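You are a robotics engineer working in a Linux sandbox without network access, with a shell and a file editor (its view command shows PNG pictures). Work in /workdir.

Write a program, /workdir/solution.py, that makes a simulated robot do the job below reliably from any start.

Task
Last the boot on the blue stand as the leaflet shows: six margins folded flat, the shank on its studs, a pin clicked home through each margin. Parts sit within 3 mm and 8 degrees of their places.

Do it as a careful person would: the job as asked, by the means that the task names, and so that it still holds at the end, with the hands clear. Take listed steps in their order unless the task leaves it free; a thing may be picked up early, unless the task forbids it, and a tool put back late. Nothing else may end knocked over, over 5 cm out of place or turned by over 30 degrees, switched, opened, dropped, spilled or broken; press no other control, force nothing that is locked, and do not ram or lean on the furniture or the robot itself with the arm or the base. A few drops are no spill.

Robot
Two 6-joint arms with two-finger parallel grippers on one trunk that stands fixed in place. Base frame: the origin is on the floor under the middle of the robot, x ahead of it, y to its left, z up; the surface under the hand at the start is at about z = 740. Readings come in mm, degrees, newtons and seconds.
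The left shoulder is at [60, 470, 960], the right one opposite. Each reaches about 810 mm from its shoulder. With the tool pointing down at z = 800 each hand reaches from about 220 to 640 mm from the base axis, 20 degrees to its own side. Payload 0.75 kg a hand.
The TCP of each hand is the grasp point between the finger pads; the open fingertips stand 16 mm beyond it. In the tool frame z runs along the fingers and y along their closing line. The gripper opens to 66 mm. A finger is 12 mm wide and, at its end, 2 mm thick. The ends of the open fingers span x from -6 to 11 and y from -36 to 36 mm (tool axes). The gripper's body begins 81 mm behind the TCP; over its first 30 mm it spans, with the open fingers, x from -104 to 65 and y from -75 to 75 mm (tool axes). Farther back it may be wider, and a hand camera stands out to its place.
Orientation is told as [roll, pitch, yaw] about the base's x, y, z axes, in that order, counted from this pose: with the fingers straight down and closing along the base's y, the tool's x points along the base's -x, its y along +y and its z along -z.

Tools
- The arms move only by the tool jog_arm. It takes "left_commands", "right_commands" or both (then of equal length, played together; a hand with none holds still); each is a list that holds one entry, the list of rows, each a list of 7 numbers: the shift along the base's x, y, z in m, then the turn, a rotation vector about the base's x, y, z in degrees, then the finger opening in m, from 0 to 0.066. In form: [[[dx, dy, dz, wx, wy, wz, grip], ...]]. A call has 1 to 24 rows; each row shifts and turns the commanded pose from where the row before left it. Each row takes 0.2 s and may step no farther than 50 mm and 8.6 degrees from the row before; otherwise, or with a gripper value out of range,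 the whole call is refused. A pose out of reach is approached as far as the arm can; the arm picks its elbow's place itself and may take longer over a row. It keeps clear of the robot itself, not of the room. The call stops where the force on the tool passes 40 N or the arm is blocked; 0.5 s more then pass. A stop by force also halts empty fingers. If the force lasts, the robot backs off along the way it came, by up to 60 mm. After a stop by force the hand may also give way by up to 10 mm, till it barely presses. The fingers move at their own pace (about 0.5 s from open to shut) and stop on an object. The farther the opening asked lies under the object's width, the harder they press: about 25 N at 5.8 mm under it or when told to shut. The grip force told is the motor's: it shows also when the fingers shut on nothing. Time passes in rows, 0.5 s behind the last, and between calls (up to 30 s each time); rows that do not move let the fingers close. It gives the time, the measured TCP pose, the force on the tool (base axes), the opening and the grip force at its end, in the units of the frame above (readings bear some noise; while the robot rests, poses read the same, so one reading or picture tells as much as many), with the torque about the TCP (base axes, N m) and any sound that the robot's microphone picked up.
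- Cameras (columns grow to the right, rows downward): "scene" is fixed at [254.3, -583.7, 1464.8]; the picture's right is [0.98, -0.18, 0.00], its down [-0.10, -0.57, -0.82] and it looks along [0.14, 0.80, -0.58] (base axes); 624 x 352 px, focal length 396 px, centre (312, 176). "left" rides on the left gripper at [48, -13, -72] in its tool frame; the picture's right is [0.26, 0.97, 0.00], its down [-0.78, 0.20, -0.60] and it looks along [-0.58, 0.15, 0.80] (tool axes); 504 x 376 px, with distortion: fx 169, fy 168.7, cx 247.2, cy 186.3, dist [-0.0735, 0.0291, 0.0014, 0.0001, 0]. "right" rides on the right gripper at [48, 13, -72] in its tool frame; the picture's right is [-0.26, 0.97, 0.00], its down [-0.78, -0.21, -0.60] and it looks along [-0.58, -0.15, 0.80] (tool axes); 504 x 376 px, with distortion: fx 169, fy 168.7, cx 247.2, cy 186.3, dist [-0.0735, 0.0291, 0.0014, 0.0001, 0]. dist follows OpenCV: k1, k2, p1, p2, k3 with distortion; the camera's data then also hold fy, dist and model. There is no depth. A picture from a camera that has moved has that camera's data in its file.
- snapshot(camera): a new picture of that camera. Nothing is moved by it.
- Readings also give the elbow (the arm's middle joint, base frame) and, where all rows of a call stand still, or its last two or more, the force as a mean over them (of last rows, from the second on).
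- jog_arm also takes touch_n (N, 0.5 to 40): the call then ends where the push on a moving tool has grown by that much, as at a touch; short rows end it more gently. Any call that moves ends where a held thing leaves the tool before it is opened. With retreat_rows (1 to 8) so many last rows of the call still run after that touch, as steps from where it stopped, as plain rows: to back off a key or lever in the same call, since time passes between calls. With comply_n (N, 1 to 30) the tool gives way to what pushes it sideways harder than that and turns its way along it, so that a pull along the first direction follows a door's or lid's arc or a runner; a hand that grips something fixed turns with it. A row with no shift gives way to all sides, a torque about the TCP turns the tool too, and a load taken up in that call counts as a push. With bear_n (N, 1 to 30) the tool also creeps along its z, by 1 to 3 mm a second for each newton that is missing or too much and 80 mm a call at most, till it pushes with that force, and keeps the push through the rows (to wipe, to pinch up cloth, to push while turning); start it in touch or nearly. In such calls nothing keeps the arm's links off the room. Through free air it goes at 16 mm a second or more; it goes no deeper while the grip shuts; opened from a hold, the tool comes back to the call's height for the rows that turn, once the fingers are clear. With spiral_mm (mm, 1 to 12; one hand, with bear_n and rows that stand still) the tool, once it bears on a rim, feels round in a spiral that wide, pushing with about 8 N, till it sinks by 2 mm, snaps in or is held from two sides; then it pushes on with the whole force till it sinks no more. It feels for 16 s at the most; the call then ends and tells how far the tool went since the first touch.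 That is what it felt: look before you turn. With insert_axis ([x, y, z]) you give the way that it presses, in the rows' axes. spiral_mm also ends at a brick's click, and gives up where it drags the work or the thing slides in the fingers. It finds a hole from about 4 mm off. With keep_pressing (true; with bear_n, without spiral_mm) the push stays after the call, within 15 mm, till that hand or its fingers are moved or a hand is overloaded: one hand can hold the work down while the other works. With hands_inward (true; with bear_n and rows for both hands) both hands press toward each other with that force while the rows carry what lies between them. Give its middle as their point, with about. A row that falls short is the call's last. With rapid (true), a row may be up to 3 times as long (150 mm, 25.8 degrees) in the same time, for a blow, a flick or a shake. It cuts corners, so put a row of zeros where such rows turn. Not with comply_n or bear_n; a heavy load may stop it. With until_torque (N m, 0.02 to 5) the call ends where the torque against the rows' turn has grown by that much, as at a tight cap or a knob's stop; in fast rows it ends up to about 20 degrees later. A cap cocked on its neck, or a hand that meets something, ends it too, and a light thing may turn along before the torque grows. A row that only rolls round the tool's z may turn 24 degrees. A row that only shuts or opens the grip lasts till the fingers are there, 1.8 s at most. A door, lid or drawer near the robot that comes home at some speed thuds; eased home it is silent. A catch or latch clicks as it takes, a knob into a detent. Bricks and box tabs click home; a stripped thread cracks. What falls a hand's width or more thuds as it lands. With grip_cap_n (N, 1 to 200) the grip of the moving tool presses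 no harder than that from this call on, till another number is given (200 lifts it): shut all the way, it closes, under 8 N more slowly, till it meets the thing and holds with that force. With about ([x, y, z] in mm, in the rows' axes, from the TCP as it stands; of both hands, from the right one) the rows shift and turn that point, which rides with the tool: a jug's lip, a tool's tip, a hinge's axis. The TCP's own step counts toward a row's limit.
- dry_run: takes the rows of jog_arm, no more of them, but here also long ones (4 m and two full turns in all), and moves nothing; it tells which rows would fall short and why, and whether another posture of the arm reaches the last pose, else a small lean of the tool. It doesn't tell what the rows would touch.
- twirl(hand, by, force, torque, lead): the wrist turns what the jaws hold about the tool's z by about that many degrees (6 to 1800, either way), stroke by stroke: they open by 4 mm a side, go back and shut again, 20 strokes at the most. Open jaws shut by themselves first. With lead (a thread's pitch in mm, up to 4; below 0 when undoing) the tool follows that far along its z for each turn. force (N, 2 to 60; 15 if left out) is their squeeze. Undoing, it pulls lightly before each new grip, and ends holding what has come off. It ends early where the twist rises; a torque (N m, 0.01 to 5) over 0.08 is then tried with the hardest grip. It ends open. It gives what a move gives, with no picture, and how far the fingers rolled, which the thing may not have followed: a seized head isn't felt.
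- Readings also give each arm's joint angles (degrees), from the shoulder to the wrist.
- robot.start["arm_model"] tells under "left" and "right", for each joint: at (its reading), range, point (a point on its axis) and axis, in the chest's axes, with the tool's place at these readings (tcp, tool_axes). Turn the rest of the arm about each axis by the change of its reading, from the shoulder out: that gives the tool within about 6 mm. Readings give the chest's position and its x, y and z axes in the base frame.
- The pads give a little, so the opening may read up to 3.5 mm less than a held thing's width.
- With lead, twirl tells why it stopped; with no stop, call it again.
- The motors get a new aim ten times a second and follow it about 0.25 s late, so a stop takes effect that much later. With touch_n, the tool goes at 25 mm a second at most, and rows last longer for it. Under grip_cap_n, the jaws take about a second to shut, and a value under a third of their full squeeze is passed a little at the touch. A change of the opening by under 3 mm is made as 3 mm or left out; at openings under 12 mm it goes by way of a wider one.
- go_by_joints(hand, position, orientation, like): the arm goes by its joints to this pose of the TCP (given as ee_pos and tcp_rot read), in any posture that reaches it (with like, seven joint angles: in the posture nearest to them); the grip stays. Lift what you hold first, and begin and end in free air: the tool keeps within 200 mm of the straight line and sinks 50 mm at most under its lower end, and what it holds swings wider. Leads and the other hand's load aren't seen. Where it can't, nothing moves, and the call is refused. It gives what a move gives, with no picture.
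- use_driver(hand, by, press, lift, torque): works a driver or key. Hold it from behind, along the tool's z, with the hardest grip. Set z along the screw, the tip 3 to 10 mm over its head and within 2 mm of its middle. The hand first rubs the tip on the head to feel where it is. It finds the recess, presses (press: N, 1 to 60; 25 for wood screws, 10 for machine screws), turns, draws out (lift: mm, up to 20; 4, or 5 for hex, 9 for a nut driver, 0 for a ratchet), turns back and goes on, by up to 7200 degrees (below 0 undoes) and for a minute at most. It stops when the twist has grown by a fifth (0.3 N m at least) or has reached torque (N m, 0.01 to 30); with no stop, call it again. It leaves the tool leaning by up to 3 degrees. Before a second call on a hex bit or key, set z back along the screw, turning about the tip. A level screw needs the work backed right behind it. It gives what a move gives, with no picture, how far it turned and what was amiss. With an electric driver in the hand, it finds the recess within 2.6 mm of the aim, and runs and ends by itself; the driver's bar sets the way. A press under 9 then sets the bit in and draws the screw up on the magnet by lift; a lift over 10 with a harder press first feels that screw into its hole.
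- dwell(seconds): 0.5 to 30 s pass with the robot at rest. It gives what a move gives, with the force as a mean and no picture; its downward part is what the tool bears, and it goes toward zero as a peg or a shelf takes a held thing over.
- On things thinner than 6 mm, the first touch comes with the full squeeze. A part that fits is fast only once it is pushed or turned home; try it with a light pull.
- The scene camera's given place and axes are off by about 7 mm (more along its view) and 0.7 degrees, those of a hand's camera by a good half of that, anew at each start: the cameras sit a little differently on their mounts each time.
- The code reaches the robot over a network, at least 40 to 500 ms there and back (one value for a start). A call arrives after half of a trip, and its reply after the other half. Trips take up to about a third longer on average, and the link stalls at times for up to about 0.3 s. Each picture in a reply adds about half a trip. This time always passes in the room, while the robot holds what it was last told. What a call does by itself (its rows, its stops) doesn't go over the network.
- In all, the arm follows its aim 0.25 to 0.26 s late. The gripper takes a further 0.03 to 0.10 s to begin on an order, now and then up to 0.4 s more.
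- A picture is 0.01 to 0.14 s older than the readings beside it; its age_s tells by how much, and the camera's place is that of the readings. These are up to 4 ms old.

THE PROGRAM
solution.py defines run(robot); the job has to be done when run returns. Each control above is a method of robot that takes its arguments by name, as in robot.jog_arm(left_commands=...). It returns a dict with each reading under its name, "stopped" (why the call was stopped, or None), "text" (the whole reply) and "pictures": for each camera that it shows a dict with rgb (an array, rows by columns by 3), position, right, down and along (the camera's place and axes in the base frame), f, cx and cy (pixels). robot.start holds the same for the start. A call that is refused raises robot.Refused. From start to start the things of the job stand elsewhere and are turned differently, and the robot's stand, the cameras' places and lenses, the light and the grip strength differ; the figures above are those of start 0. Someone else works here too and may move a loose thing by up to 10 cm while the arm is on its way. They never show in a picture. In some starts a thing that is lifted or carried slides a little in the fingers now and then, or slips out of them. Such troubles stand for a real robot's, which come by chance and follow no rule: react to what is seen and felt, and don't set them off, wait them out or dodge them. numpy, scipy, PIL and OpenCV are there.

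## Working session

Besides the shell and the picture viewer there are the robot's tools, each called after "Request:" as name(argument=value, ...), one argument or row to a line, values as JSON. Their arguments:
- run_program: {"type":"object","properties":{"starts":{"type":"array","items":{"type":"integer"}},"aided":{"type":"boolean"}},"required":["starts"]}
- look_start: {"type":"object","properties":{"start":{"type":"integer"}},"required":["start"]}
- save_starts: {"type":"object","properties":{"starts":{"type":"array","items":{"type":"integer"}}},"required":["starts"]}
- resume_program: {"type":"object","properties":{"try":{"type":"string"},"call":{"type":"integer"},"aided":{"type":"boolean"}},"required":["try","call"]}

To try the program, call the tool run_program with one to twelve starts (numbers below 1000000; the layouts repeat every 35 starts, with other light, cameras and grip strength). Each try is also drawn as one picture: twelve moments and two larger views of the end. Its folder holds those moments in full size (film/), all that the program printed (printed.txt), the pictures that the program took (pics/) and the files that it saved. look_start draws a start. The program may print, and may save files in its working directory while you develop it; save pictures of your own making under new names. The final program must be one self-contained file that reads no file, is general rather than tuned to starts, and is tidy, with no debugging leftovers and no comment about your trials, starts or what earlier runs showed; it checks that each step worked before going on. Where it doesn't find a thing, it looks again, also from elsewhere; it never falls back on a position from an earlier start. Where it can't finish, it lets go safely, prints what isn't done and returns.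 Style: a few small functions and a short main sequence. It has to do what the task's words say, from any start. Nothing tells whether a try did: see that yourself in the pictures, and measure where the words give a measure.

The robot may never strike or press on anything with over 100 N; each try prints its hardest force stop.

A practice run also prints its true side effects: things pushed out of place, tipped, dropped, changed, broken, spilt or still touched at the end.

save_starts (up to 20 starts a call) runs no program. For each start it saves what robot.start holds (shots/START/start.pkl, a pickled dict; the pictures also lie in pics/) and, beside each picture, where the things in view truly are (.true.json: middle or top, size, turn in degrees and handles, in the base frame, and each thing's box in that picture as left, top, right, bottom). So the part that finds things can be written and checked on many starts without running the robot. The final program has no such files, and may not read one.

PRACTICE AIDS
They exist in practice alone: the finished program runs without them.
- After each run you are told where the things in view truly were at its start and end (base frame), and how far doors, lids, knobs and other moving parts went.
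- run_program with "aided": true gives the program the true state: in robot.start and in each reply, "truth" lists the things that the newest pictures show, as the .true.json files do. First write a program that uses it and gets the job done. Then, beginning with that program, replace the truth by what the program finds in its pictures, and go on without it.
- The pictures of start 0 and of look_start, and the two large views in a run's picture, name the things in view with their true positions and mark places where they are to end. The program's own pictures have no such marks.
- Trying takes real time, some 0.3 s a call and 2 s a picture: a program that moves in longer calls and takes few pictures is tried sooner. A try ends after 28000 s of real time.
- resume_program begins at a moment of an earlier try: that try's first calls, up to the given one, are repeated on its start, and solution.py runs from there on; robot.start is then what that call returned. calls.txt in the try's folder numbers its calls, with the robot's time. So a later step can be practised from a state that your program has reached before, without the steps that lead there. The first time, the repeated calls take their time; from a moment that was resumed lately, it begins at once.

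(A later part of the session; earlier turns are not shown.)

Request:
run_program(
  starts=[99,72,75,76,78,79,81,83,85,86],
  aided=true,
)

```text
start 99: the program ran to its end; ended at 1316 s after 687 calls; force stops 0; side effects: none; picture: runs/028_start99/film.png
truly, at the start (base frame, mm): steel shank middle [443.0, 80.0, 762.0], turned -90.0 degrees; red lasting pin middle [423.0, 4.0, 746.0], turned 140.0 degrees; red lasting pin middle [281.0, 90.0, 746.0], turned 82.0 degrees; red lasting pin middle [535.0, -8.0, 746.0], turned 118.0 degrees; red lasting pin middle [340.0, 49.0, 764.0], turned 38.0 degrees; red lasting pin middle [291.0, 146.0, 746.0], turned 63.0 degrees; near heel margin middle [384.0, 377.0, 926.0], turned to 77.1 degrees (shut 0.0, open 80.0); near waist margin middle [380.0, 324.0, 926.0], turned to 75.9 degrees (shut 0.0, open 80.0); far heel margin middle [442.0, 377.0, 926.0], turned to 74.5 degrees (shut 0.0, open 80.0); near ball margin middle [374.0, 271.0, 926.0], turned to 77.9 degrees (shut 0.0, open 80.0); far waist margin middle [446.0, 324.0, 926.0], turned to 74.1 degrees (shut 0.0, open 80.0); far ball margin middle [450.0, 271.0, 926.0], turned to 76.6 degrees (shut 0.0, open 80.0); pin block middle [398.0, 80.0, 750.0], turned -90.0 degrees; orange heel lift middle [410.0, -170.0, 744.0], turned -88.0 degrees; brown heel lift middle [319.0, -260.0, 744.0], turned -100.0 degrees; black top piece middle [498.0, -170.0, 744.0], turned -98.0 degrees
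truly, at the end (base frame, mm): steel shank middle [414.0, 344.0, 919.0], turned 90.0 degrees; red lasting pin middle [433.0, 377.0, 923.0], turned -57.0 degrees; red lasting pin middle [440.0, 271.0, 923.0], turned 82.0 degrees; red lasting pin middle [389.0, 324.0, 923.0], turned 80.0 degrees; red lasting pin middle [393.0, 377.0, 923.0], turned -34.0 degrees; red lasting pin middle [384.0, 271.0, 923.0], turned 102.0 degrees; red lasting pin middle [437.0, 324.0, 923.0], turned 97.0 degrees; near heel margin middle [391.0, 377.0, 917.0], turned to -0.0 degrees (shut 0.0, open 80.0); far heel margin middle [436.0, 377.0, 917.0], turned to -0.0 degrees (shut 0.0, open 80.0); near waist margin middle [387.0, 323.0, 917.0], turned to -0.0 degrees (shut 0.0, open 80.0); far waist margin middle [439.0, 323.0, 917.0], turned to -0.0 degrees (shut 0.0, open 80.0); near ball margin middle [382.0, 271.0, 917.0], turned to -0.0 degrees (shut 0.0, open 80.0); far ball margin middle [443.0, 271.0, 917.0], turned to -0.0 degrees (shut 0.0, open 80.0); press bar middle [288.0, -445.0, 746.0], turned -90.0 degrees; orange heel lift middle [319.0, -630.0, 744.0], turned -83.0 degrees; brown heel lift middle [319.0, -260.0, 744.0], turned -100.0 degrees
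truly, parts that move: near heel margin turns from 0 (shut) to 80 (open) degrees: 77.1 at the start, -0 to 77.1 on the way, -0 at the end; near waist margin turns from 0 (shut) to 80 (open) degrees: 75.9 at the start, -0 to 75.9 on the way, -0 at the end; far heel margin turns from 0 (shut) to 80 (open) degrees: 74.5 at the start, -0 to 74.5 on the way, -0 at the end; near ball margin turns from 0 (shut) to 80 (open) degrees: 77.9 at the start, -0 to 77.9 on the way, -0 at the end; far waist margin turns from 0 (shut) to 80 (open) degrees: 74.1 at the start, -0 to 74.1 on the way, -0 at the end; far ball margin turns from 0 (shut) to 80 (open) degrees: 76.6 at the start, -0 to 76.6 on the way, -0 at the end
-24:-14.7 10:0.2 11:0.9 11:1.4 12:1.9 12:6.5
[658 1258s] take left h-16 t55 w10.6 held [5.1 0.  9.6] a29 TRUE [355.0, 42.0, 769.0] y42.0 t7
[663 1276s] spot_pin v116 by [ 2.7 -0.3 -0. ] at [396.5 375.8 955.9] TRUE [393.0, 373.0, 957.0] y-33.0 t3
[671 1287s] TEXT ['heard: snap']
[672 1288s] pin_sinks True h-90 t61 from [-1.1  0.6] to [0.3 1.2] 6:6.8 9:3.9 12:3.0 15:2.5 18:-1.2 18:-1.3
[681 1305s] final [[24.3, -0.6, 12.3], [-24.2, -0.4, 12.3], [-20.3, 53.0, 13.2], [21.1, 53.0, 11.1], [-29.2, -53.6, 12.6], [26.9, -53.3, 12.3]]
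[687 1316s] DONE
[687 1316s] END real 917 s, cpu 39 s, 120 pictures

start 72: the program ran to its end; ended at 1747 s after 851 calls; force stops 0; side effects: none; picture: runs/028_start72/film.png
truly, at the start (base frame, mm): steel shank middle [475.0, -90.0, 762.0], turned -87.0 degrees; red lasting pin middle [407.0, 48.0, 750.0], turned -144.0 degrees; red lasting pin middle [286.0, 0.0, 746.0], turned -175.0 degrees; red lasting pin middle [547.0, 81.0, 746.0], turned -146.0 degrees; red lasting pin middle [445.0, -209.0, 746.0], turned -38.0 degrees; red lasting pin middle [517.0, -198.0, 746.0], turned 174.0 degrees; red lasting pin middle [539.0, -56.0, 746.0], turned -90.0 degrees; near ball margin middle [424.0, 121.0, 926.0], turned to 77.9 degrees (shut 0.0, open 80.0); near waist margin middle [430.0, 174.0, 926.0], turned to 75.9 degrees (shut 0.0, open 80.0); near heel margin middle [434.0, 227.0, 926.0], turned to 77.1 degrees (shut 0.0, open 80.0); far ball margin middle [500.0, 121.0, 926.0], turned to 76.6 degrees (shut 0.0, open 80.0); far waist margin middle [496.0, 174.0, 926.0], turned to 74.1 degrees (shut 0.0, open 80.0); far heel margin middle [492.0, 227.0, 926.0], turned to 74.5 degrees (shut 0.0, open 80.0); pin block middle [430.0, -93.0, 750.0], turned -87.0 degrees; orange heel lift middle [460.0, -320.0, 744.0], turned -88.0 degrees
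truly, at the end (base frame, mm): steel shank middle [463.0, 193.0, 919.0], turned 90.0 degrees; red lasting pin middle [487.0, 174.0, 923.0], turned 81.0 degrees; red lasting pin middle [490.0, 121.0, 923.0], turned 78.0 degrees; red lasting pin middle [547.0, 81.0, 746.0], turned -146.0 degrees; red lasting pin middle [483.0, 227.0, 923.0], turned -145.0 degrees; red lasting pin middle [434.0, 121.0, 923.0], turned 53.0 degrees; red lasting pin middle [439.0, 174.0, 923.0], turned 91.0 degrees; near heel margin middle [441.0, 227.0, 917.0], turned to -0.0 degrees (shut 0.0, open 80.0); brown heel lift middle [369.0, -410.0, 744.0], turned -100.0 degrees; orange flannel middle [404.0, 559.0, 759.0], its own corners [[318.0, 555.0, 741.0], [412.0, 491.0, 742.0], [508.0, 558.0, 742.0], [342.0, 647.0, 745.0]], 30% lying open; press bar middle [338.0, -595.0, 746.0], turned -90.0 degrees; far heel margin middle [485.0, 227.0, 917.0], turned to -0.0 degrees (shut 0.0, open 80.0); near waist margin middle [437.0, 173.0, 917.0], turned to -0.0 degrees (shut 0.0, open 80.0); far waist margin middle [489.0, 173.0, 917.0], turned to -0.0 degrees (shut 0.0, open 80.0); orange heel lift middle [460.0, -320.0, 744.0], turned -88.0 degrees; near ball margin middle [432.0, 121.0, 917.0], turned to -0.0 degrees (shut 0.0, open 80.0)
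truly, parts that move: near ball margin turns from 0 (shut) to 80 (open) degrees: 77.9 at the start, -0 to 77.9 on the way, -0 at the end; near waist margin turns from 0 (shut) to 80 (open) degrees: 75.9 at the start, -0 to 75.9 on the way, -0 at the end; near heel margin turns from 0 (shut) to 80 (open) degrees: 77.1 at the start, -0 to 77.1 on the way, -0 at the end; far ball margin turns from 0 (shut) to 80 (open) degrees: 76.6 at the start, -0 to 76.6 on the way, -0 at the end; far waist margin turns from 0 (shut) to 80 (open) degrees: 74.1 at the start, -0 to 74.1 on the way, -0 at the end; far heel margin turns from 0 (shut) to 80 (open) degrees: 74.5 at the start, -0 to 74.5 on the way, -0 at the end
ets no view)
[839 1716s] survey v193 shank [482.4 -86.4 762. ] y-87 e0 pins [[560.0, 88.0, 746.0]]
[839 1716s] cheapest cost 13.2 (the right camera gets no view)
[841 1720s] cheapest cost 17.6 (the right camera gets no view)
[844 1730s] locate_pin v195 [560.5  89.1 744.7] y-146 e0 shaft [0.0, 0.0, 0.25, 0.0] TRUE [547.0, 81.0, 746.0] y-146.0 t90
[844 1730s]   TROUBLE in cheapest no hand gets a grip on the pin
set_pin, attempt 8: no hand gets a grip on the pin
Stopped, as no hand gets a grip on the pin. Not done: 1 pins.
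[851 1747s] NOT DONE
[851 1747s] END real 1124 s, cpu 47 s, 196 pictures

start 75: the program ran to its end; ended at 1018 s after 569 calls; force stops 0; side effects: none; picture: runs/028_start75/film.png
truly, at the start (base frame, mm): steel shank middle [493.0, -70.0, 762.0], turned -90.0 degrees; red lasting pin middle [477.0, 14.0, 750.0], turned -97.0 degrees; red lasting pin middle [355.0, 57.0, 746.0], turned -36.0 degrees; red lasting pin middle [370.0, 107.0, 746.0], turned 81.0 degrees; red lasting pin middle [478.0, -180.0, 746.0], turned -116.0 degrees; red lasting pin middle [402.0, -227.0, 746.0], turned 95.0 degrees; near ball margin middle [424.0, 121.0, 926.0], turned to 77.9 degrees (shut 0.0, open 80.0); near waist margin middle [430.0, 174.0, 926.0], turned to 75.9 degrees (shut 0.0, open 80.0); near heel margin middle [434.0, 227.0, 926.0], turned to 77.1 degrees (shut 0.0, open 80.0); far ball margin middle [500.0, 121.0, 926.0], turned to 76.6 degrees (shut 0.0, open 80.0); far waist margin middle [496.0, 174.0, 926.0], turned to 74.1 degrees (shut 0.0, open 80.0); far heel margin middle [492.0, 227.0, 926.0], turned to 74.5 degrees (shut 0.0, open 80.0); pin block middle [448.0, -70.0, 750.0], turned -90.0 degrees
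truly, at the end (base frame, mm): steel shank middle [463.0, 193.0, 919.0], turned -90.0 degrees; red lasting pin middle [434.0, 121.0, 923.0], turned 52.0 degrees; red lasting pin middle [490.0, 122.0, 923.0], turned 12.0 degrees; red lasting pin middle [487.0, 174.0, 923.0], turned 82.0 degrees; red lasting pin middle [443.0, 227.0, 923.0], turned 78.0 degrees; red lasting pin middle [439.0, 174.0, 923.0], turned 98.0 degrees; red lasting pin middle [483.0, 227.0, 923.0], turned 124.0 degrees; near heel margin middle [441.0, 227.0, 917.0], turned to -0.0 degrees (shut 0.0, open 80.0); orange flannel middle [404.0, 560.0, 759.0], its own corners [[318.0, 555.0, 741.0], [412.0, 491.0, 742.0], [508.0, 558.0, 742.0], [341.0, 647.0, 745.0]], 30% lying open; far heel margin middle [485.0, 227.0, 917.0], turned to -0.0 degrees (shut 0.0, open 80.0); near waist margin middle [437.0, 173.0, 917.0], turned to -0.0 degrees (shut 0.0, open 80.0); brown heel lift middle [369.0, -410.0, 744.0], turned -100.0 degrees; press bar middle [338.0, -595.0, 746.0], turned -90.0 degrees; far waist margin middle [489.0, 173.0, 917.0], turned to -0.0 degrees (shut 0.0, open 80.0); near ball margin middle [432.0, 121.0, 917.0], turned to -0.0 degrees (shut 0.0, open 80.0); orange heel lift middle [460.0, -320.0, 744.0], turned -88.0 degrees
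truly, parts that move: near ball margin turns from 0 (shut) to 80 (open) degrees: 77.9 at the start, -0 to 77.9 on the way, -0 at the end; near waist margin turns from 0 (shut) to 80 (open) degrees: 75.9 at the start, -0 to 75.9 on the way, -0 at the end; near heel margin turns from 0 (shut) to 80 (open) degrees: 77.1 at the start, -0 to 77.1 on the way, -0 at the end; far ball margin turns from 0 (shut) to 80 (open) degrees: 76.6 at the start, -0 to 76.6 on the way, -0 at the end; far waist margin turns from 0 (shut) to 80 (open) degrees: 74.1 at the start, -0 to 74.1 on the way, -0 at the end; far heel margin turns from 0 (shut) to 80 (open) degrees: 74.5 at the start, -0 to 74.5 on the way, -0 at the end
  0. ] 
[539 970s]   touch left [740.8, 740.8]
[542 974s] take left h-99 t-35 w10.6 held [ 4.9  0.  13.2] a35 TRUE [346.0, 159.0, 746.0] y-9.0 t90
[545 982s] spot_pin v77 by [-0.5  0.2  0. ] at [441.8 225.2 955.7] TRUE [444.0, 226.0, 956.0] y77.0 t1
[554 992s] TEXT ['heard: snap']
[555 993s] pin_sinks True h-89 t56 from [ 0.1 -0.3] to [0.2 0.2] 6:7.6 9:5.2 12:4.0 15:3.4 18:-0.6 18:-0.7
[564 1008s] final [[24.1, -0.5, 12.4], [20.8, 52.6, 11.9], [-24.3, -0.3, 12.4], [-28.1, -57.8, 7.9], [-20.1, 53.5, 13.2], [27.1, -52.9, 12.2]]
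[569 1018s] DONE
[569 1018s] END real 706 s, cpu 34 s, 81 pictures

start 76: the program ran to its end; ended at 1266 s after 685 calls; force stops 0; side effects: none; picture: runs/028_start76/film.png
truly, at the start (base frame, mm): steel shank middle [477.0, -109.0, 762.0], turned -100.0 degrees; red lasting pin middle [473.0, -2.0, 746.0], turned -29.0 degrees; red lasting pin middle [537.0, -149.0, 746.0], turned 179.0 degrees; red lasting pin middle [301.0, 117.0, 746.0], turned -9.0 degrees; red lasting pin middle [568.0, -148.0, 746.0], turned -91.0 degrees; red lasting pin middle [562.0, -59.0, 746.0], turned 24.0 degrees; near ball margin middle [424.0, 121.0, 926.0], turned to 77.9 degrees (shut 0.0, open 80.0); near waist margin middle [430.0, 174.0, 926.0], turned to 75.9 degrees (shut 0.0, open 80.0); near heel margin middle [434.0, 227.0, 926.0], turned to 77.1 degrees (shut 0.0, open 80.0); far ball margin middle [500.0, 121.0, 926.0], turned to 76.6 degrees (shut 0.0, open 80.0); far waist margin middle [496.0, 174.0, 926.0], turned to 74.1 degrees (shut 0.0, open 80.0); far heel margin middle [492.0, 227.0, 926.0], turned to 74.5 degrees (shut 0.0, open 80.0); pin block middle [433.0, -102.0, 750.0], turned -100.0 degrees; orange heel lift middle [460.0, -320.0, 744.0], turned -88.0 degrees
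truly, at the end (base frame, mm): steel shank middle [463.0, 194.0, 919.0], turned -90.0 degrees; red lasting pin middle [487.0, 175.0, 923.0], turned 62.0 degrees; red lasting pin middle [483.0, 227.0, 923.0], turned -14.0 degrees; red lasting pin middle [439.0, 175.0, 923.0], turned 105.0 degrees; red lasting pin middle [490.0, 122.0, 923.0], turned 11.0 degrees; red lasting pin middle [443.0, 227.0, 923.0], turned 80.0 degrees; red lasting pin middle [434.0, 121.0, 923.0], turned 88.0 degrees; near heel margin middle [441.0, 227.0, 917.0], turned to -0.0 degrees (shut 0.0, open 80.0); far heel margin middle [485.0, 227.0, 917.0], turned to -0.0 degrees (shut 0.0, open 80.0); brown heel lift middle [369.0, -410.0, 744.0], turned -100.0 degrees; near waist margin middle [437.0, 173.0, 917.0], turned to -0.0 degrees (shut 0.0, open 80.0); press bar middle [338.0, -595.0, 746.0], turned -90.0 degrees; far waist margin middle [489.0, 173.0, 917.0], turned to -0.0 degrees (shut 0.0, open 80.0); near ball margin middle [432.0, 121.0, 917.0], turned to -0.0 degrees (shut 0.0, open 80.0); orange heel lift middle [460.0, -320.0, 744.0], turned -88.0 degrees; far ball margin middle [493.0, 121.0, 917.0], turned to -0.0 degrees (shut 0.0, open 80.0)
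truly, parts that move: near ball margin turns from 0 (shut) to 80 (open) degrees: 77.9 at the start, -0 to 77.9 on the way, -0 at the end; near waist margin turns from 0 (shut) to 80 (open) degrees: 75.9 at the start, -0 to 75.9 on the way, -0 at the end; near heel margin turns from 0 (shut) to 80 (open) degrees: 77.1 at the start, -0 to 77.1 on the way, -0 at the end; far ball margin turns from 0 (shut) to 80 (open) degrees: 76.6 at the start, -0 to 76.6 on the way, -0 at the end; far waist margin turns from 0 (shut) to 80 (open) degrees: 74.1 at the start, -0 to 74.1 on the way, -0 at the end; far heel margin turns from 0 (shut) to 80 (open) degrees: 74.5 at the start, -0 to 74.5 on the way, -0 at the end
-0.2  0. ] 
[651 1209s]   touch left [740.2, 740.2]
[654 1213s] take left h101 t-35 w10.7 held [ 3.3  0.  11.9] a35 TRUE [347.0, 39.0, 746.0] y-169.0 t90
[658 1226s] spot_pin v89 by [ 0.2  0.2 -0. ] at [447.3 227.  956.4] TRUE [444.0, 227.0, 956.0] y79.0 t1
[670 1240s] TEXT ['heard: snap']
[671 1241s] pin_sinks True h-89 t55 from [0.9 0.5] to [0.  1.1] 6:7.6 9:4.8 12:3.5 15:-0.5 15:-0.6
[680 1256s] final [[20.9, 52.5, 12.6], [-23.9, 0.1, 12.6], [-20.0, 52.6, 13.4], [23.8, 0.5, 13.2], [-28.7, -54.2, 11.5], [26.8, -52.8, 12.6]]
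[685 1266s] DONE
[685 1266s] END real 852 s, cpu 39 s, 93 pictures

start 78: the program ran to its end; ended at 1296 s after 677 calls; force stops 0; side effects: none; picture: runs/028_start78/film.png
truly, at the start (base frame, mm): steel shank middle [493.0, -70.0, 762.0], turned -90.0 degrees; red lasting pin middle [279.0, -31.0, 746.0], turned 91.0 degrees; red lasting pin middle [574.0, -39.0, 746.0], turned 35.0 degrees; red lasting pin middle [318.0, -103.0, 746.0], turned -103.0 degrees; red lasting pin middle [374.0, -154.0, 746.0], turned -37.0 degrees; red lasting pin middle [577.0, -124.0, 746.0], turned 44.0 degrees; red lasting pin middle [527.0, -166.0, 746.0], turned -125.0 degrees; near ball margin middle [424.0, 121.0, 926.0], turned to 77.9 degrees (shut 0.0, open 80.0); near waist margin middle [430.0, 174.0, 926.0], turned to 75.9 degrees (shut 0.0, open 80.0); near heel margin middle [434.0, 227.0, 926.0], turned to 77.1 degrees (shut 0.0, open 80.0); far ball margin middle [500.0, 121.0, 926.0], turned to 76.6 degrees (shut 0.0, open 80.0); far waist margin middle [496.0, 174.0, 926.0], turned to 74.1 degrees (shut 0.0, open 80.0); far heel margin middle [492.0, 227.0, 926.0], turned to 74.5 degrees (shut 0.0, open 80.0); orange heel lift middle [460.0, -320.0, 744.0], turned -88.0 degrees; brown heel lift middle [369.0, -410.0, 744.0], turned -100.0 degrees; pin block middle [448.0, -70.0, 750.0], turned -90.0 degrees
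truly, at the end (base frame, mm): steel shank middle [464.0, 193.0, 919.0], turned -90.0 degrees; red lasting pin middle [490.0, 122.0, 923.0], turned 56.0 degrees; red lasting pin middle [439.0, 175.0, 923.0], turned 101.0 degrees; red lasting pin middle [487.0, 174.0, 923.0], turned 102.0 degrees; red lasting pin middle [483.0, 227.0, 923.0], turned 106.0 degrees; red lasting pin middle [443.0, 227.0, 923.0], turned 98.0 degrees; red lasting pin middle [434.0, 121.0, 923.0], turned 122.0 degrees; near heel margin middle [441.0, 227.0, 917.0], turned to -0.0 degrees (shut 0.0, open 80.0); brown heel lift middle [369.0, -410.0, 744.0], turned -100.0 degrees; press bar middle [338.0, -595.0, 746.0], turned -90.0 degrees; far heel margin middle [485.0, 227.0, 917.0], turned to -0.0 degrees (shut 0.0, open 80.0); near waist margin middle [437.0, 173.0, 917.0], turned to -0.0 degrees (shut 0.0, open 80.0); orange heel lift middle [460.0, -320.0, 744.0], turned -88.0 degrees; far waist margin middle [489.0, 173.0, 917.0], turned to -0.0 degrees (shut 0.0, open 80.0); cream heel lift middle [550.0, -410.0, 744.0], turned -100.0 degrees; near ball margin middle [432.0, 121.0, 917.0], turned to -0.0 degrees (shut 0.0, open 80.0)
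truly, parts that move: near ball margin turns from 0 (shut) to 80 (open) degrees: 77.9 at the start, -0 to 77.9 on the way, -0 at the end; near waist margin turns from 0 (shut) to 80 (open) degrees: 75.9 at the start, -0 to 75.9 on the way, -0 at the end; near heel margin turns from 0 (shut) to 80 (open) degrees: 77.1 at the start, -0 to 77.1 on the way, -0 at the end; far ball margin turns from 0 (shut) to 80 (open) degrees: 76.6 at the start, -0 to 76.6 on the way, -0 at the end; far waist margin turns from 0 (shut) to 80 (open) degrees: 74.1 at the start, -0 to 74.1 on the way, -0 at the end; far heel margin turns from 0 (shut) to 80 (open) degrees: 74.5 at the start, -0 to 74.5 on the way, -0 at the end
  -0.2  0. ] 
[648 1246s]   touch left [741.8, 741.7]
[651 1250s] take left h-132 t-35 w10.6 held [ 3.  -0.  11.8] a35 TRUE [349.0, 84.0, 746.0] y150.0 t90
[654 1258s] spot_pin v95 by [ 1.3 -0.   0. ] at [437.5 226.5 954.2] TRUE [442.0, 224.0, 955.0] y97.0 t1
[661 1267s] TEXT ['heard: snap']
[662 1269s] pin_sinks True h-89 t54 from [ 0.3 -0.1] to [-0.4  0.6] 6:7.4 9:3.3 12:-1.0 12:-1.2
[671 1284s] final [[20.1, 52.5, 12.3], [23.2, -0.9, 12.7], [-24.2, 0.4, 12.8], [-20.1, 52.3, 13.6], [-29.0, -54.0, 12.3], [26.4, -52.4, 12.5]]
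[677 1296s] DONE
[677 1296s] END real 873 s, cpu 41 s, 99 pictures

start 79: the program ran to its end; ended at 381 s after 178 calls; force stops 0; side effects: lasting shank is still touched; picture: runs/028_start79/film.png
truly, at the start (base frame, mm): steel shank middle [456.0, 33.0, 762.0], turned -90.0 degrees; red lasting pin middle [312.0, 140.0, 746.0], turned 80.0 degrees; red lasting pin middle [265.0, -36.0, 746.0], turned 165.0 degrees; red lasting pin middle [420.0, 64.0, 752.0], turned 162.0 degrees; red lasting pin middle [525.0, -29.0, 746.0], turned -36.0 degrees; red lasting pin middle [270.0, 52.0, 746.0], turned -163.0 degrees; red lasting pin middle [333.0, 264.0, 746.0], turned 89.0 degrees; near waist margin middle [380.0, 274.0, 926.0], turned to 75.9 degrees (shut 0.0, open 80.0); near heel margin middle [384.0, 327.0, 926.0], turned to 77.1 degrees (shut 0.0, open 80.0); near ball margin middle [374.0, 221.0, 926.0], turned to 77.9 degrees (shut 0.0, open 80.0); far heel margin middle [442.0, 327.0, 926.0], turned to 74.5 degrees (shut 0.0, open 80.0); far waist margin middle [446.0, 274.0, 926.0], turned to 74.1 degrees (shut 0.0, open 80.0); far ball margin middle [450.0, 221.0, 926.0], turned to 76.6 degrees (shut 0.0, open 80.0); pin block middle [411.0, 34.0, 750.0], turned -90.0 degrees; orange heel lift middle [410.0, -220.0, 744.0], turned -88.0 degrees; brown heel lift middle [319.0, -310.0, 744.0], turned -100.0 degrees
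truly, at the end (base frame, mm): steel shank middle [455.0, 32.0, 857.0], turned -90.0 degrees; red lasting pin middle [312.0, 140.0, 746.0], turned 80.0 degrees; red lasting pin middle [265.0, -36.0, 746.0], turned 165.0 degrees; red lasting pin middle [420.0, 64.0, 752.0], turned 162.0 degrees; red lasting pin middle [525.0, -29.0, 746.0], turned -36.0 degrees; red lasting pin middle [270.0, 52.0, 746.0], turned -163.0 degrees; pin block middle [411.0, 34.0, 750.0], turned -90.0 degrees; near ball margin middle [382.0, 221.0, 917.0], turned to -0.0 degrees (shut 0.0, open 80.0); lasting leaflet middle [673.0, 111.0, 873.0], turned -86.0 degrees; black top piece middle [498.0, -220.0, 744.0], turned -98.0 degrees; orange heel lift middle [410.0, -220.0, 744.0], turned -88.0 degrees; far heel margin middle [435.0, 327.0, 917.0], turned to -0.0 degrees (shut 0.0, open 80.0); cream heel lift middle [500.0, -310.0, 744.0], turned -100.0 degrees; brown heel lift middle [319.0, -310.0, 744.0], turned -100.0 degrees
truly, parts that move: near waist margin turns from 0 (shut) to 80 (open) degrees: 75.9 at the start, -0 to 75.9 on the way, 0.6 at the end; near heel margin turns from 0 (shut) to 80 (open) degrees: 77.1 at the start, -0 to 77.1 on the way, -0 at the end; near ball margin turns from 0 (shut) to 80 (open) degrees: 77.9 at the start, -0 to 77.9 on the way, -0 at the end; far heel margin turns from 0 (shut) to 80 (open) degrees: 74.5 at the start, -0 to 74.5 on the way, -0 at the end; far waist margin turns from 0 (shut) to 80 (open) degrees: 74.1 at the start, -0 to 74.1 on the way, 0.8 at the end; far ball margin turns from 0 (shut) to 80 (open) degrees: 76.6 at the start, -0 to 76.6 on the way, -0 at the end
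on the table
set_shank, attempt 6: there is no free spot on the table
[174 375s]   TROUBLE in cheapest there is no free spot on the table
set_shank, attempt 7: there is no free spot on the table
[176 378s]   TROUBLE in cheapest there is no free spot on the table
set_shank, attempt 8: there is no free spot on the table
Stopped, as there is no free spot on the table. Not done: the shank, 6 pins.
[178 381s]   TROUBLE in cheapest there is no free spot on the table
The hands are not parked, as there is no free spot on the table.
[178 381s] NOT DONE
[178 381s] END real 258 s, cpu 16 s, 32 pictures

start 81: the program ran to its end; ended at 1195 s after 663 calls; force stops 0; side effects: none; picture: runs/028_start81/film.png
truly, at the start (base frame, mm): steel shank middle [493.0, -70.0, 762.0], turned -90.0 degrees; red lasting pin middle [586.0, -40.0, 746.0], turned 105.0 degrees; red lasting pin middle [555.0, -92.0, 746.0], turned -63.0 degrees; red lasting pin middle [375.0, 70.0, 746.0], turned 138.0 degrees; red lasting pin middle [313.0, 22.0, 746.0], turned 9.0 degrees; red lasting pin middle [306.0, -105.0, 746.0], turned 174.0 degrees; red lasting pin middle [535.0, -200.0, 746.0], turned -178.0 degrees; near ball margin middle [424.0, 121.0, 926.0], turned to 77.9 degrees (shut 0.0, open 80.0); near waist margin middle [430.0, 174.0, 926.0], turned to 75.9 degrees (shut 0.0, open 80.0); near heel margin middle [434.0, 227.0, 926.0], turned to 77.1 degrees (shut 0.0, open 80.0); far ball margin middle [500.0, 121.0, 926.0], turned to 76.6 degrees (shut 0.0, open 80.0); far waist margin middle [496.0, 174.0, 926.0], turned to 74.1 degrees (shut 0.0, open 80.0); far heel margin middle [492.0, 227.0, 926.0], turned to 74.5 degrees (shut 0.0, open 80.0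); pin block middle [448.0, -70.0, 750.0], turned -90.0 degrees; orange heel lift middle [460.0, -320.0, 744.0], turned -88.0 degrees; brown heel lift middle [369.0, -410.0, 744.0], turned -100.0 degrees
truly, at the end (base frame, mm): steel shank middle [463.0, 193.0, 919.0], turned 90.0 degrees; red lasting pin middle [443.0, 227.0, 923.0], turned 35.0 degrees; red lasting pin middle [439.0, 174.0, 923.0], turned 83.0 degrees; red lasting pin middle [483.0, 227.0, 923.0], turned 103.0 degrees; red lasting pin middle [490.0, 121.0, 923.0], turned 158.0 degrees; red lasting pin middle [487.0, 174.0, 923.0], turned 99.0 degrees; red lasting pin middle [434.0, 121.0, 923.0], turned 81.0 degrees; near heel margin middle [441.0, 227.0, 917.0], turned to -0.0 degrees (shut 0.0, open 80.0); far heel margin middle [485.0, 227.0, 917.0], turned to -0.0 degrees (shut 0.0, open 80.0); near waist margin middle [437.0, 173.0, 917.0], turned to -0.0 degrees (shut 0.0, open 80.0); brown heel lift middle [369.0, -410.0, 744.0], turned -100.0 degrees; press bar middle [338.0, -595.0, 746.0], turned -90.0 degrees; far waist margin middle [489.0, 173.0, 917.0], turned to -0.0 degrees (shut 0.0, open 80.0); near ball margin middle [432.0, 121.0, 917.0], turned to -0.0 degrees (shut 0.0, open 80.0); orange heel lift middle [460.0, -320.0, 744.0], turned -88.0 degrees; far ball margin middle [493.0, 121.0, 917.0], turned to -0.0 degrees (shut 0.0, open 80.0)
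truly, parts that move: near ball margin turns from 0 (shut) to 80 (open) degrees: 77.9 at the start, -0 to 77.9 on the way, -0 at the end; near waist margin turns from 0 (shut) to 80 (open) degrees: 75.9 at the start, -0 to 75.9 on the way, -0 at the end; near heel margin turns from 0 (shut) to 80 (open) degrees: 77.1 at the start, -0 to 77.1 on the way, -0 at the end; far ball margin turns from 0 (shut) to 80 (open) degrees: 76.6 at the start, -0 to 76.6 on the way, -0 at the end; far waist margin turns from 0 (shut) to 80 (open) degrees: 74.1 at the start, -0 to 74.1 on the way, -0 at the end; far heel margin turns from 0 (shut) to 80 (open) degrees: 74.5 at the start, -0 to 74.5 on the way, -0 at the end
2 0.  0. ] 
[633 1148s]   touch left [740.2, 740.2]
[636 1152s] take left h-80 t-35 w10.8 held [ 4.5 -0.  13. ] a35 TRUE [318.0, 158.0, 746.0] y10.0 t90
[639 1159s] spot_pin v95 by [-0.2 -0.  -0. ] at [440.3 226.9 952.6] TRUE [444.0, 226.0, 952.0] y35.0 t1
[648 1170s] TEXT ['heard: snap']
[649 1171s] pin_sinks True h-90 t55 from [0.  0.4] to [0.  0.3] 6:7.4 9:4.6 12:3.3 15:-0.5 15:-0.6
[658 1185s] final [[20.7, 52.6, 11.9], [24.2, -0.3, 11.7], [-23.7, -0.4, 12.4], [-20.5, 52.8, 13.8], [-28.6, -55.3, 9.7], [27.3, -53.3, 11.9]]
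[663 1195s] DONE
[663 1195s] END real 810 s, cpu 37 s, 99 pictures

start 83: the program ran to its end; ended at 287 s after 125 calls; force stops 0; side effects: none; picture: runs/028_start83/film.png
truly, at the start (base frame, mm): steel shank middle [443.0, 30.0, 762.0], turned -90.0 degrees; red lasting pin middle [265.0, 95.0, 746.0], turned 114.0 degrees; red lasting pin middle [281.0, 214.0, 746.0], turned 103.0 degrees; red lasting pin middle [302.0, 140.0, 746.0], turned -18.0 degrees; red lasting pin middle [363.0, -125.0, 746.0], turned 73.0 degrees; red lasting pin middle [487.0, -93.0, 746.0], turned 105.0 degrees; red lasting pin middle [536.0, 67.0, 746.0], turned 6.0 degrees; near waist margin middle [380.0, 274.0, 926.0], turned to 75.9 degrees (shut 0.0, open 80.0); near heel margin middle [384.0, 327.0, 926.0], turned to 77.1 degrees (shut 0.0, open 80.0); near ball margin middle [374.0, 221.0, 926.0], turned to 77.9 degrees (shut 0.0, open 80.0); far waist margin middle [446.0, 274.0, 926.0], turned to 74.1 degrees (shut 0.0, open 80.0); far heel margin middle [442.0, 327.0, 926.0], turned to 74.5 degrees (shut 0.0, open 80.0); far ball margin middle [450.0, 221.0, 926.0], turned to 76.6 degrees (shut 0.0, open 80.0); pin block middle [398.0, 30.0, 750.0], turned -90.0 degrees; orange heel lift middle [410.0, -220.0, 744.0], turned -88.0 degrees; brown heel lift middle [319.0, -310.0, 744.0], turned -100.0 degrees
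truly, at the end (base frame, mm): steel shank middle [443.0, 30.0, 762.0], turned -90.0 degrees; red lasting pin middle [281.0, 214.0, 746.0], turned 103.0 degrees; red lasting pin middle [363.0, -125.0, 746.0], turned 73.0 degrees; red lasting pin middle [536.0, 67.0, 746.0], turned 6.0 degrees; near heel margin middle [384.0, 327.0, 926.0], turned to 77.1 degrees (shut 0.0, open 80.0); far heel margin middle [442.0, 327.0, 926.0], turned to 74.5 degrees (shut 0.0, open 80.0); near waist margin middle [380.0, 274.0, 926.0], turned to 75.9 degrees (shut 0.0, open 80.0); far waist margin middle [446.0, 274.0, 926.0], turned to 74.1 degrees (shut 0.0, open 80.0); near ball margin middle [374.0, 221.0, 926.0], turned to 77.9 degrees (shut 0.0, open 80.0); far ball margin middle [450.0, 221.0, 926.0], turned to 76.6 degrees (shut 0.0, open 80.0); press bar middle [288.0, -495.0, 746.0], turned -90.0 degrees; orange flannel middle [355.0, 659.0, 759.0], its own corners [[269.0, 655.0, 741.0], [362.0, 591.0, 742.0], [458.0, 658.0, 742.0], [292.0, 747.0, 745.0]], 30% lying open; brown heel lift middle [319.0, -310.0, 744.0], turned -100.0 degrees; orange heel lift middle [319.0, -680.0, 744.0], turned -83.0 degrees; brass wing nut middle [528.0, -435.0, 750.0], turned -110.0 degrees; cream heel lift middle [500.0, -311.0, 744.0], turned -100.0 degrees
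truly, parts that move: near waist margin turns from 0 (shut) to 80 (open) degrees: 75.9 at the start, 75.9 to 75.9 on the way, 75.9 at the end; near heel margin turns from 0 (shut) to 80 (open) degrees: 77.1 at the start, 77.1 to 77.1 on the way, 77.1 at the end; near ball margin turns from 0 (shut) to 80 (open) degrees: 77.9 at the start, 77.9 to 77.9 on the way, 77.9 at the end; far waist margin turns from 0 (shut) to 80 (open) degrees: 74.1 at the start, 74.1 to 74.1 on the way, 74.1 at the end; far heel margin turns from 0 (shut) to 80 (open) degrees: 74.5 at the start, 74.5 to 74.5 on the way, 74.5 at the end; far ball margin turns from 0 (shut) to 80 (open) degrees: 76.6 at the start, 76.6 to 76.6 on the way, 76.6 at the end
[37 86s]   TROUBLE in calibrate the holes in the insole are not to be seen
prepare, attempt 1: the holes in the insole are not to be seen
[78 180s]   TROUBLE in calibrate the holes in the insole are not to be seen
prepare, attempt 2: the holes in the insole are not to be seen
[120 275s]   TROUBLE in calibrate the holes in the insole are not to be seen
prepare, attempt 3: the holes in the insole are not to be seen
Stopped, as the holes in the insole are not to be seen. Not done: folding the margins, the shank, 6 pins.
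[125 287s] NOT DONE
[125 287s] END real 176 s, cpu 4 s, 54 pictures

start 85: the program ran to its end; ended at 1173 s after 639 calls; force stops 0; side effects: none; picture: runs/028_start85/film.png
truly, at the start (base frame, mm): steel shank middle [469.0, -16.0, 762.0], turned -89.0 degrees; red lasting pin middle [434.0, -166.0, 746.0], turned -65.0 degrees; red lasting pin middle [534.0, -54.0, 746.0], turned 65.0 degrees; red lasting pin middle [547.0, -157.0, 746.0], turned 55.0 degrees; red lasting pin middle [537.0, 45.0, 746.0], turned 14.0 degrees; red lasting pin middle [364.0, 161.0, 746.0], turned -122.0 degrees; red lasting pin middle [547.0, 9.0, 746.0], turned 22.0 degrees; near ball margin middle [424.0, 171.0, 926.0], turned to 77.9 degrees (shut 0.0, open 80.0); near waist margin middle [430.0, 224.0, 926.0], turned to 75.9 degrees (shut 0.0, open 80.0); near heel margin middle [434.0, 277.0, 926.0], turned to 77.1 degrees (shut 0.0, open 80.0); far ball margin middle [500.0, 171.0, 926.0], turned to 76.6 degrees (shut 0.0, open 80.0); far waist margin middle [496.0, 224.0, 926.0], turned to 74.1 degrees (shut 0.0, open 80.0); far heel margin middle [492.0, 277.0, 926.0], turned to 74.5 degrees (shut 0.0, open 80.0); pin block middle [424.0, -17.0, 750.0], turned -89.0 degrees; orange heel lift middle [460.0, -270.0, 744.0], turned -88.0 degrees; brown heel lift middle [369.0, -360.0, 744.0], turned -100.0 degrees
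truly, at the end (base frame, mm): steel shank middle [463.0, 244.0, 919.0], turned -89.0 degrees; red lasting pin middle [487.0, 224.0, 923.0], turned 79.0 degrees; red lasting pin middle [483.0, 277.0, 923.0], turned 103.0 degrees; red lasting pin middle [443.0, 277.0, 923.0], turned 96.0 degrees; red lasting pin middle [434.0, 171.0, 923.0], turned 100.0 degrees; red lasting pin middle [490.0, 172.0, 923.0], turned 76.0 degrees; red lasting pin middle [439.0, 224.0, 923.0], turned 34.0 degrees; near heel margin middle [441.0, 277.0, 917.0], turned to -0.0 degrees (shut 0.0, open 80.0); far heel margin middle [485.0, 277.0, 917.0], turned to -0.0 degrees (shut 0.0, open 80.0); near waist margin middle [437.0, 223.0, 917.0], turned to -0.0 degrees (shut 0.0, open 80.0); orange flannel middle [404.0, 609.0, 759.0], its own corners [[319.0, 605.0, 741.0], [412.0, 541.0, 742.0], [508.0, 608.0, 742.0], [342.0, 697.0, 745.0]], 30% lying open; far waist margin middle [489.0, 223.0, 917.0], turned to -0.0 degrees (shut 0.0, open 80.0); press bar middle [338.0, -545.0, 746.0], turned -90.0 degrees; near ball margin middle [432.0, 171.0, 917.0], turned to -0.0 degrees (shut 0.0, open 80.0); brown heel lift middle [369.0, -360.0, 744.0], turned -100.0 degrees; far ball margin middle [493.0, 171.0, 917.0], turned to -0.0 degrees (shut 0.0, open 80.0)
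truly, parts that move: near ball margin turns from 0 (shut) to 80 (open) degrees: 77.9 at the start, -0 to 77.9 on the way, -0 at the end; near waist margin turns from 0 (shut) to 80 (open) degrees: 75.9 at the start, -0 to 75.9 on the way, -0 at the end; near heel margin turns from 0 (shut) to 80 (open) degrees: 77.1 at the start, -0 to 77.1 on the way, -0 at the end; far ball margin turns from 0 (shut) to 80 (open) degrees: 76.6 at the start, -0 to 76.6 on the way, -0 at the end; far waist margin turns from 0 (shut) to 80 (open) degrees: 74.1 at the start, -0 to 74.1 on the way, -0 at the end; far heel margin turns from 0 (shut) to 80 (open) degrees: 74.5 at the start, -0 to 74.5 on the way, -0 at the end
touch left [740.0, 740.0]
[609 1124s] take left h-132 t-35 w10.6 held [ 3.2  0.  12. ] a35 TRUE [349.0, 100.0, 746.0] y150.0 t90
[612 1132s] spot_pin v84 by [-0.2 -0.2  0. ] at [442.4 276.3 956. ] TRUE [444.0, 277.0, 957.0] y97.0 t1
[624 1146s] TEXT ['heard: snap']
[625 1148s] pin_sinks True h-90 t55 from [-0.7 -0.3] to [0.6 1. ] 6:7.7 9:5.5 12:4.4 15:3.7 18:3.3 21:2.7 24:-0.9 21:-1.2
[634 1163s] final [[20.3, 52.8, 12.1], [24.1, -0.7, 11.6], [-24.0, -0.6, 11.6], [-20.5, 53.2, 12.7], [26.5, -51.4, 13.6], [-29.6, -54.0, 11.4]]
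[639 1172s] DONE
[639 1172s] END real 786 s, cpu 36 s, 88 pictures

start 86: the program ran to its end; ended at 1095 s after 541 calls; force stops 0; side effects: none; picture: runs/028_start86/film.png
truly, at the start (base frame, mm): steel shank middle [478.0, 6.0, 762.0], turned -91.0 degrees; red lasting pin middle [418.0, -135.0, 746.0], turned 178.0 degrees; red lasting pin middle [285.0, -35.0, 746.0], turned -175.0 degrees; red lasting pin middle [295.0, 2.0, 746.0], turned 151.0 degrees; red lasting pin middle [392.0, -85.0, 746.0], turned 134.0 degrees; red lasting pin middle [256.0, 185.0, 746.0], turned 82.0 degrees; red lasting pin middle [332.0, -146.0, 746.0], turned -107.0 degrees; near ball margin middle [374.0, 171.0, 926.0], turned to 77.9 degrees (shut 0.0, open 80.0); near waist margin middle [380.0, 224.0, 926.0], turned to 75.9 degrees (shut 0.0, open 80.0); far ball margin middle [450.0, 171.0, 926.0], turned to 76.6 degrees (shut 0.0, open 80.0); near heel margin middle [384.0, 277.0, 926.0], turned to 77.1 degrees (shut 0.0, open 80.0); far waist margin middle [446.0, 224.0, 926.0], turned to 74.1 degrees (shut 0.0, open 80.0); far heel margin middle [442.0, 277.0, 926.0], turned to 74.5 degrees (shut 0.0, open 80.0); pin block middle [433.0, 7.0, 750.0], turned -91.0 degrees; orange heel lift middle [410.0, -270.0, 744.0], turned -88.0 degrees; brown heel lift middle [319.0, -360.0, 744.0], turned -100.0 degrees
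truly, at the end (base frame, mm): steel shank middle [413.0, 243.0, 919.0], turned 89.0 degrees; red lasting pin middle [393.0, 277.0, 923.0], turned 79.0 degrees; red lasting pin middle [437.0, 224.0, 923.0], turned 106.0 degrees; red lasting pin middle [433.0, 277.0, 924.0], turned 101.0 degrees; red lasting pin middle [389.0, 225.0, 923.0], turned 97.0 degrees; red lasting pin middle [440.0, 171.0, 923.0], turned 83.0 degrees; red lasting pin middle [384.0, 171.0, 923.0], turned 77.0 degrees; near heel margin middle [391.0, 277.0, 917.0], turned to -0.0 degrees (shut 0.0, open 80.0); far heel margin middle [435.0, 277.0, 918.0], turned to 0.0 degrees (shut 0.0, open 80.0); near waist margin middle [387.0, 223.0, 917.0], turned to -0.0 degrees (shut 0.0, open 80.0); far waist margin middle [439.0, 223.0, 917.0], turned to -0.0 degrees (shut 0.0, open 80.0); near ball margin middle [382.0, 171.0, 917.0], turned to -0.0 degrees (shut 0.0, open 80.0); press bar middle [288.0, -545.0, 746.0], turned -90.0 degrees; brown heel lift middle [319.0, -360.0, 744.0], turned -100.0 degrees; far ball margin middle [443.0, 171.0, 917.0], turned to -0.0 degrees (shut 0.0, open 80.0); orange heel lift middle [410.0, -270.0, 744.0], turned -88.0 degrees
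truly, parts that move: near ball margin turns from 0 (shut) to 80 (open) degrees: 77.9 at the start, -0 to 77.9 on the way, -0 at the end; near waist margin turns from 0 (shut) to 80 (open) degrees: 75.9 at the start, -0 to 75.9 on the way, -0 at the end; far ball margin turns from 0 (shut) to 80 (open) degrees: 76.6 at the start, -0 to 76.6 on the way, -0 at the end; near heel margin turns from 0 (shut) to 80 (open) degrees: 77.1 at the start, -0 to 77.1 on the way, -0 at the end; far waist margin turns from 0 (shut) to 80 (open) degrees: 74.1 at the start, -0 to 74.1 on the way, -0 at the end; far heel margin turns from 0 (shut) to 80 (open) degrees: 74.5 at the start, -0 to 74.5 on the way, 0 at the end
 ] 
[508 1031s]   touch left [739.5, 739.5]
[511 1036s] take left h80 t-35 w10.7 held [ 2.8 -0.  11.8] a35 TRUE [297.0, -15.0, 746.0] y170.0 t90
[515 1048s] spot_pin v69 by [-0.2  0.  -0. ] at [398.8 276.  955.1] TRUE [392.0, 275.0, 956.0] y79.0 t1
[526 1064s] TEXT ['heard: snap']
[527 1066s] pin_sinks True h-90 t55 from [0.3 0.5] to [0.  0.9] 6:8.0 9:5.6 12:3.9 15:3.5 18:-0.3 18:-0.4
[536 1084s] final [[24.4, -0.5, 11.9], [-23.7, -0.1, 12.2], [20.6, 52.9, 13.5], [27.6, -54.2, 12.0], [-19.9, 53.2, 13.2], [-29.3, -54.5, 11.1]]
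[541 1094s] DONE
[541 1094s] END real 746 s, cpu 32 s, 73 pictures
```

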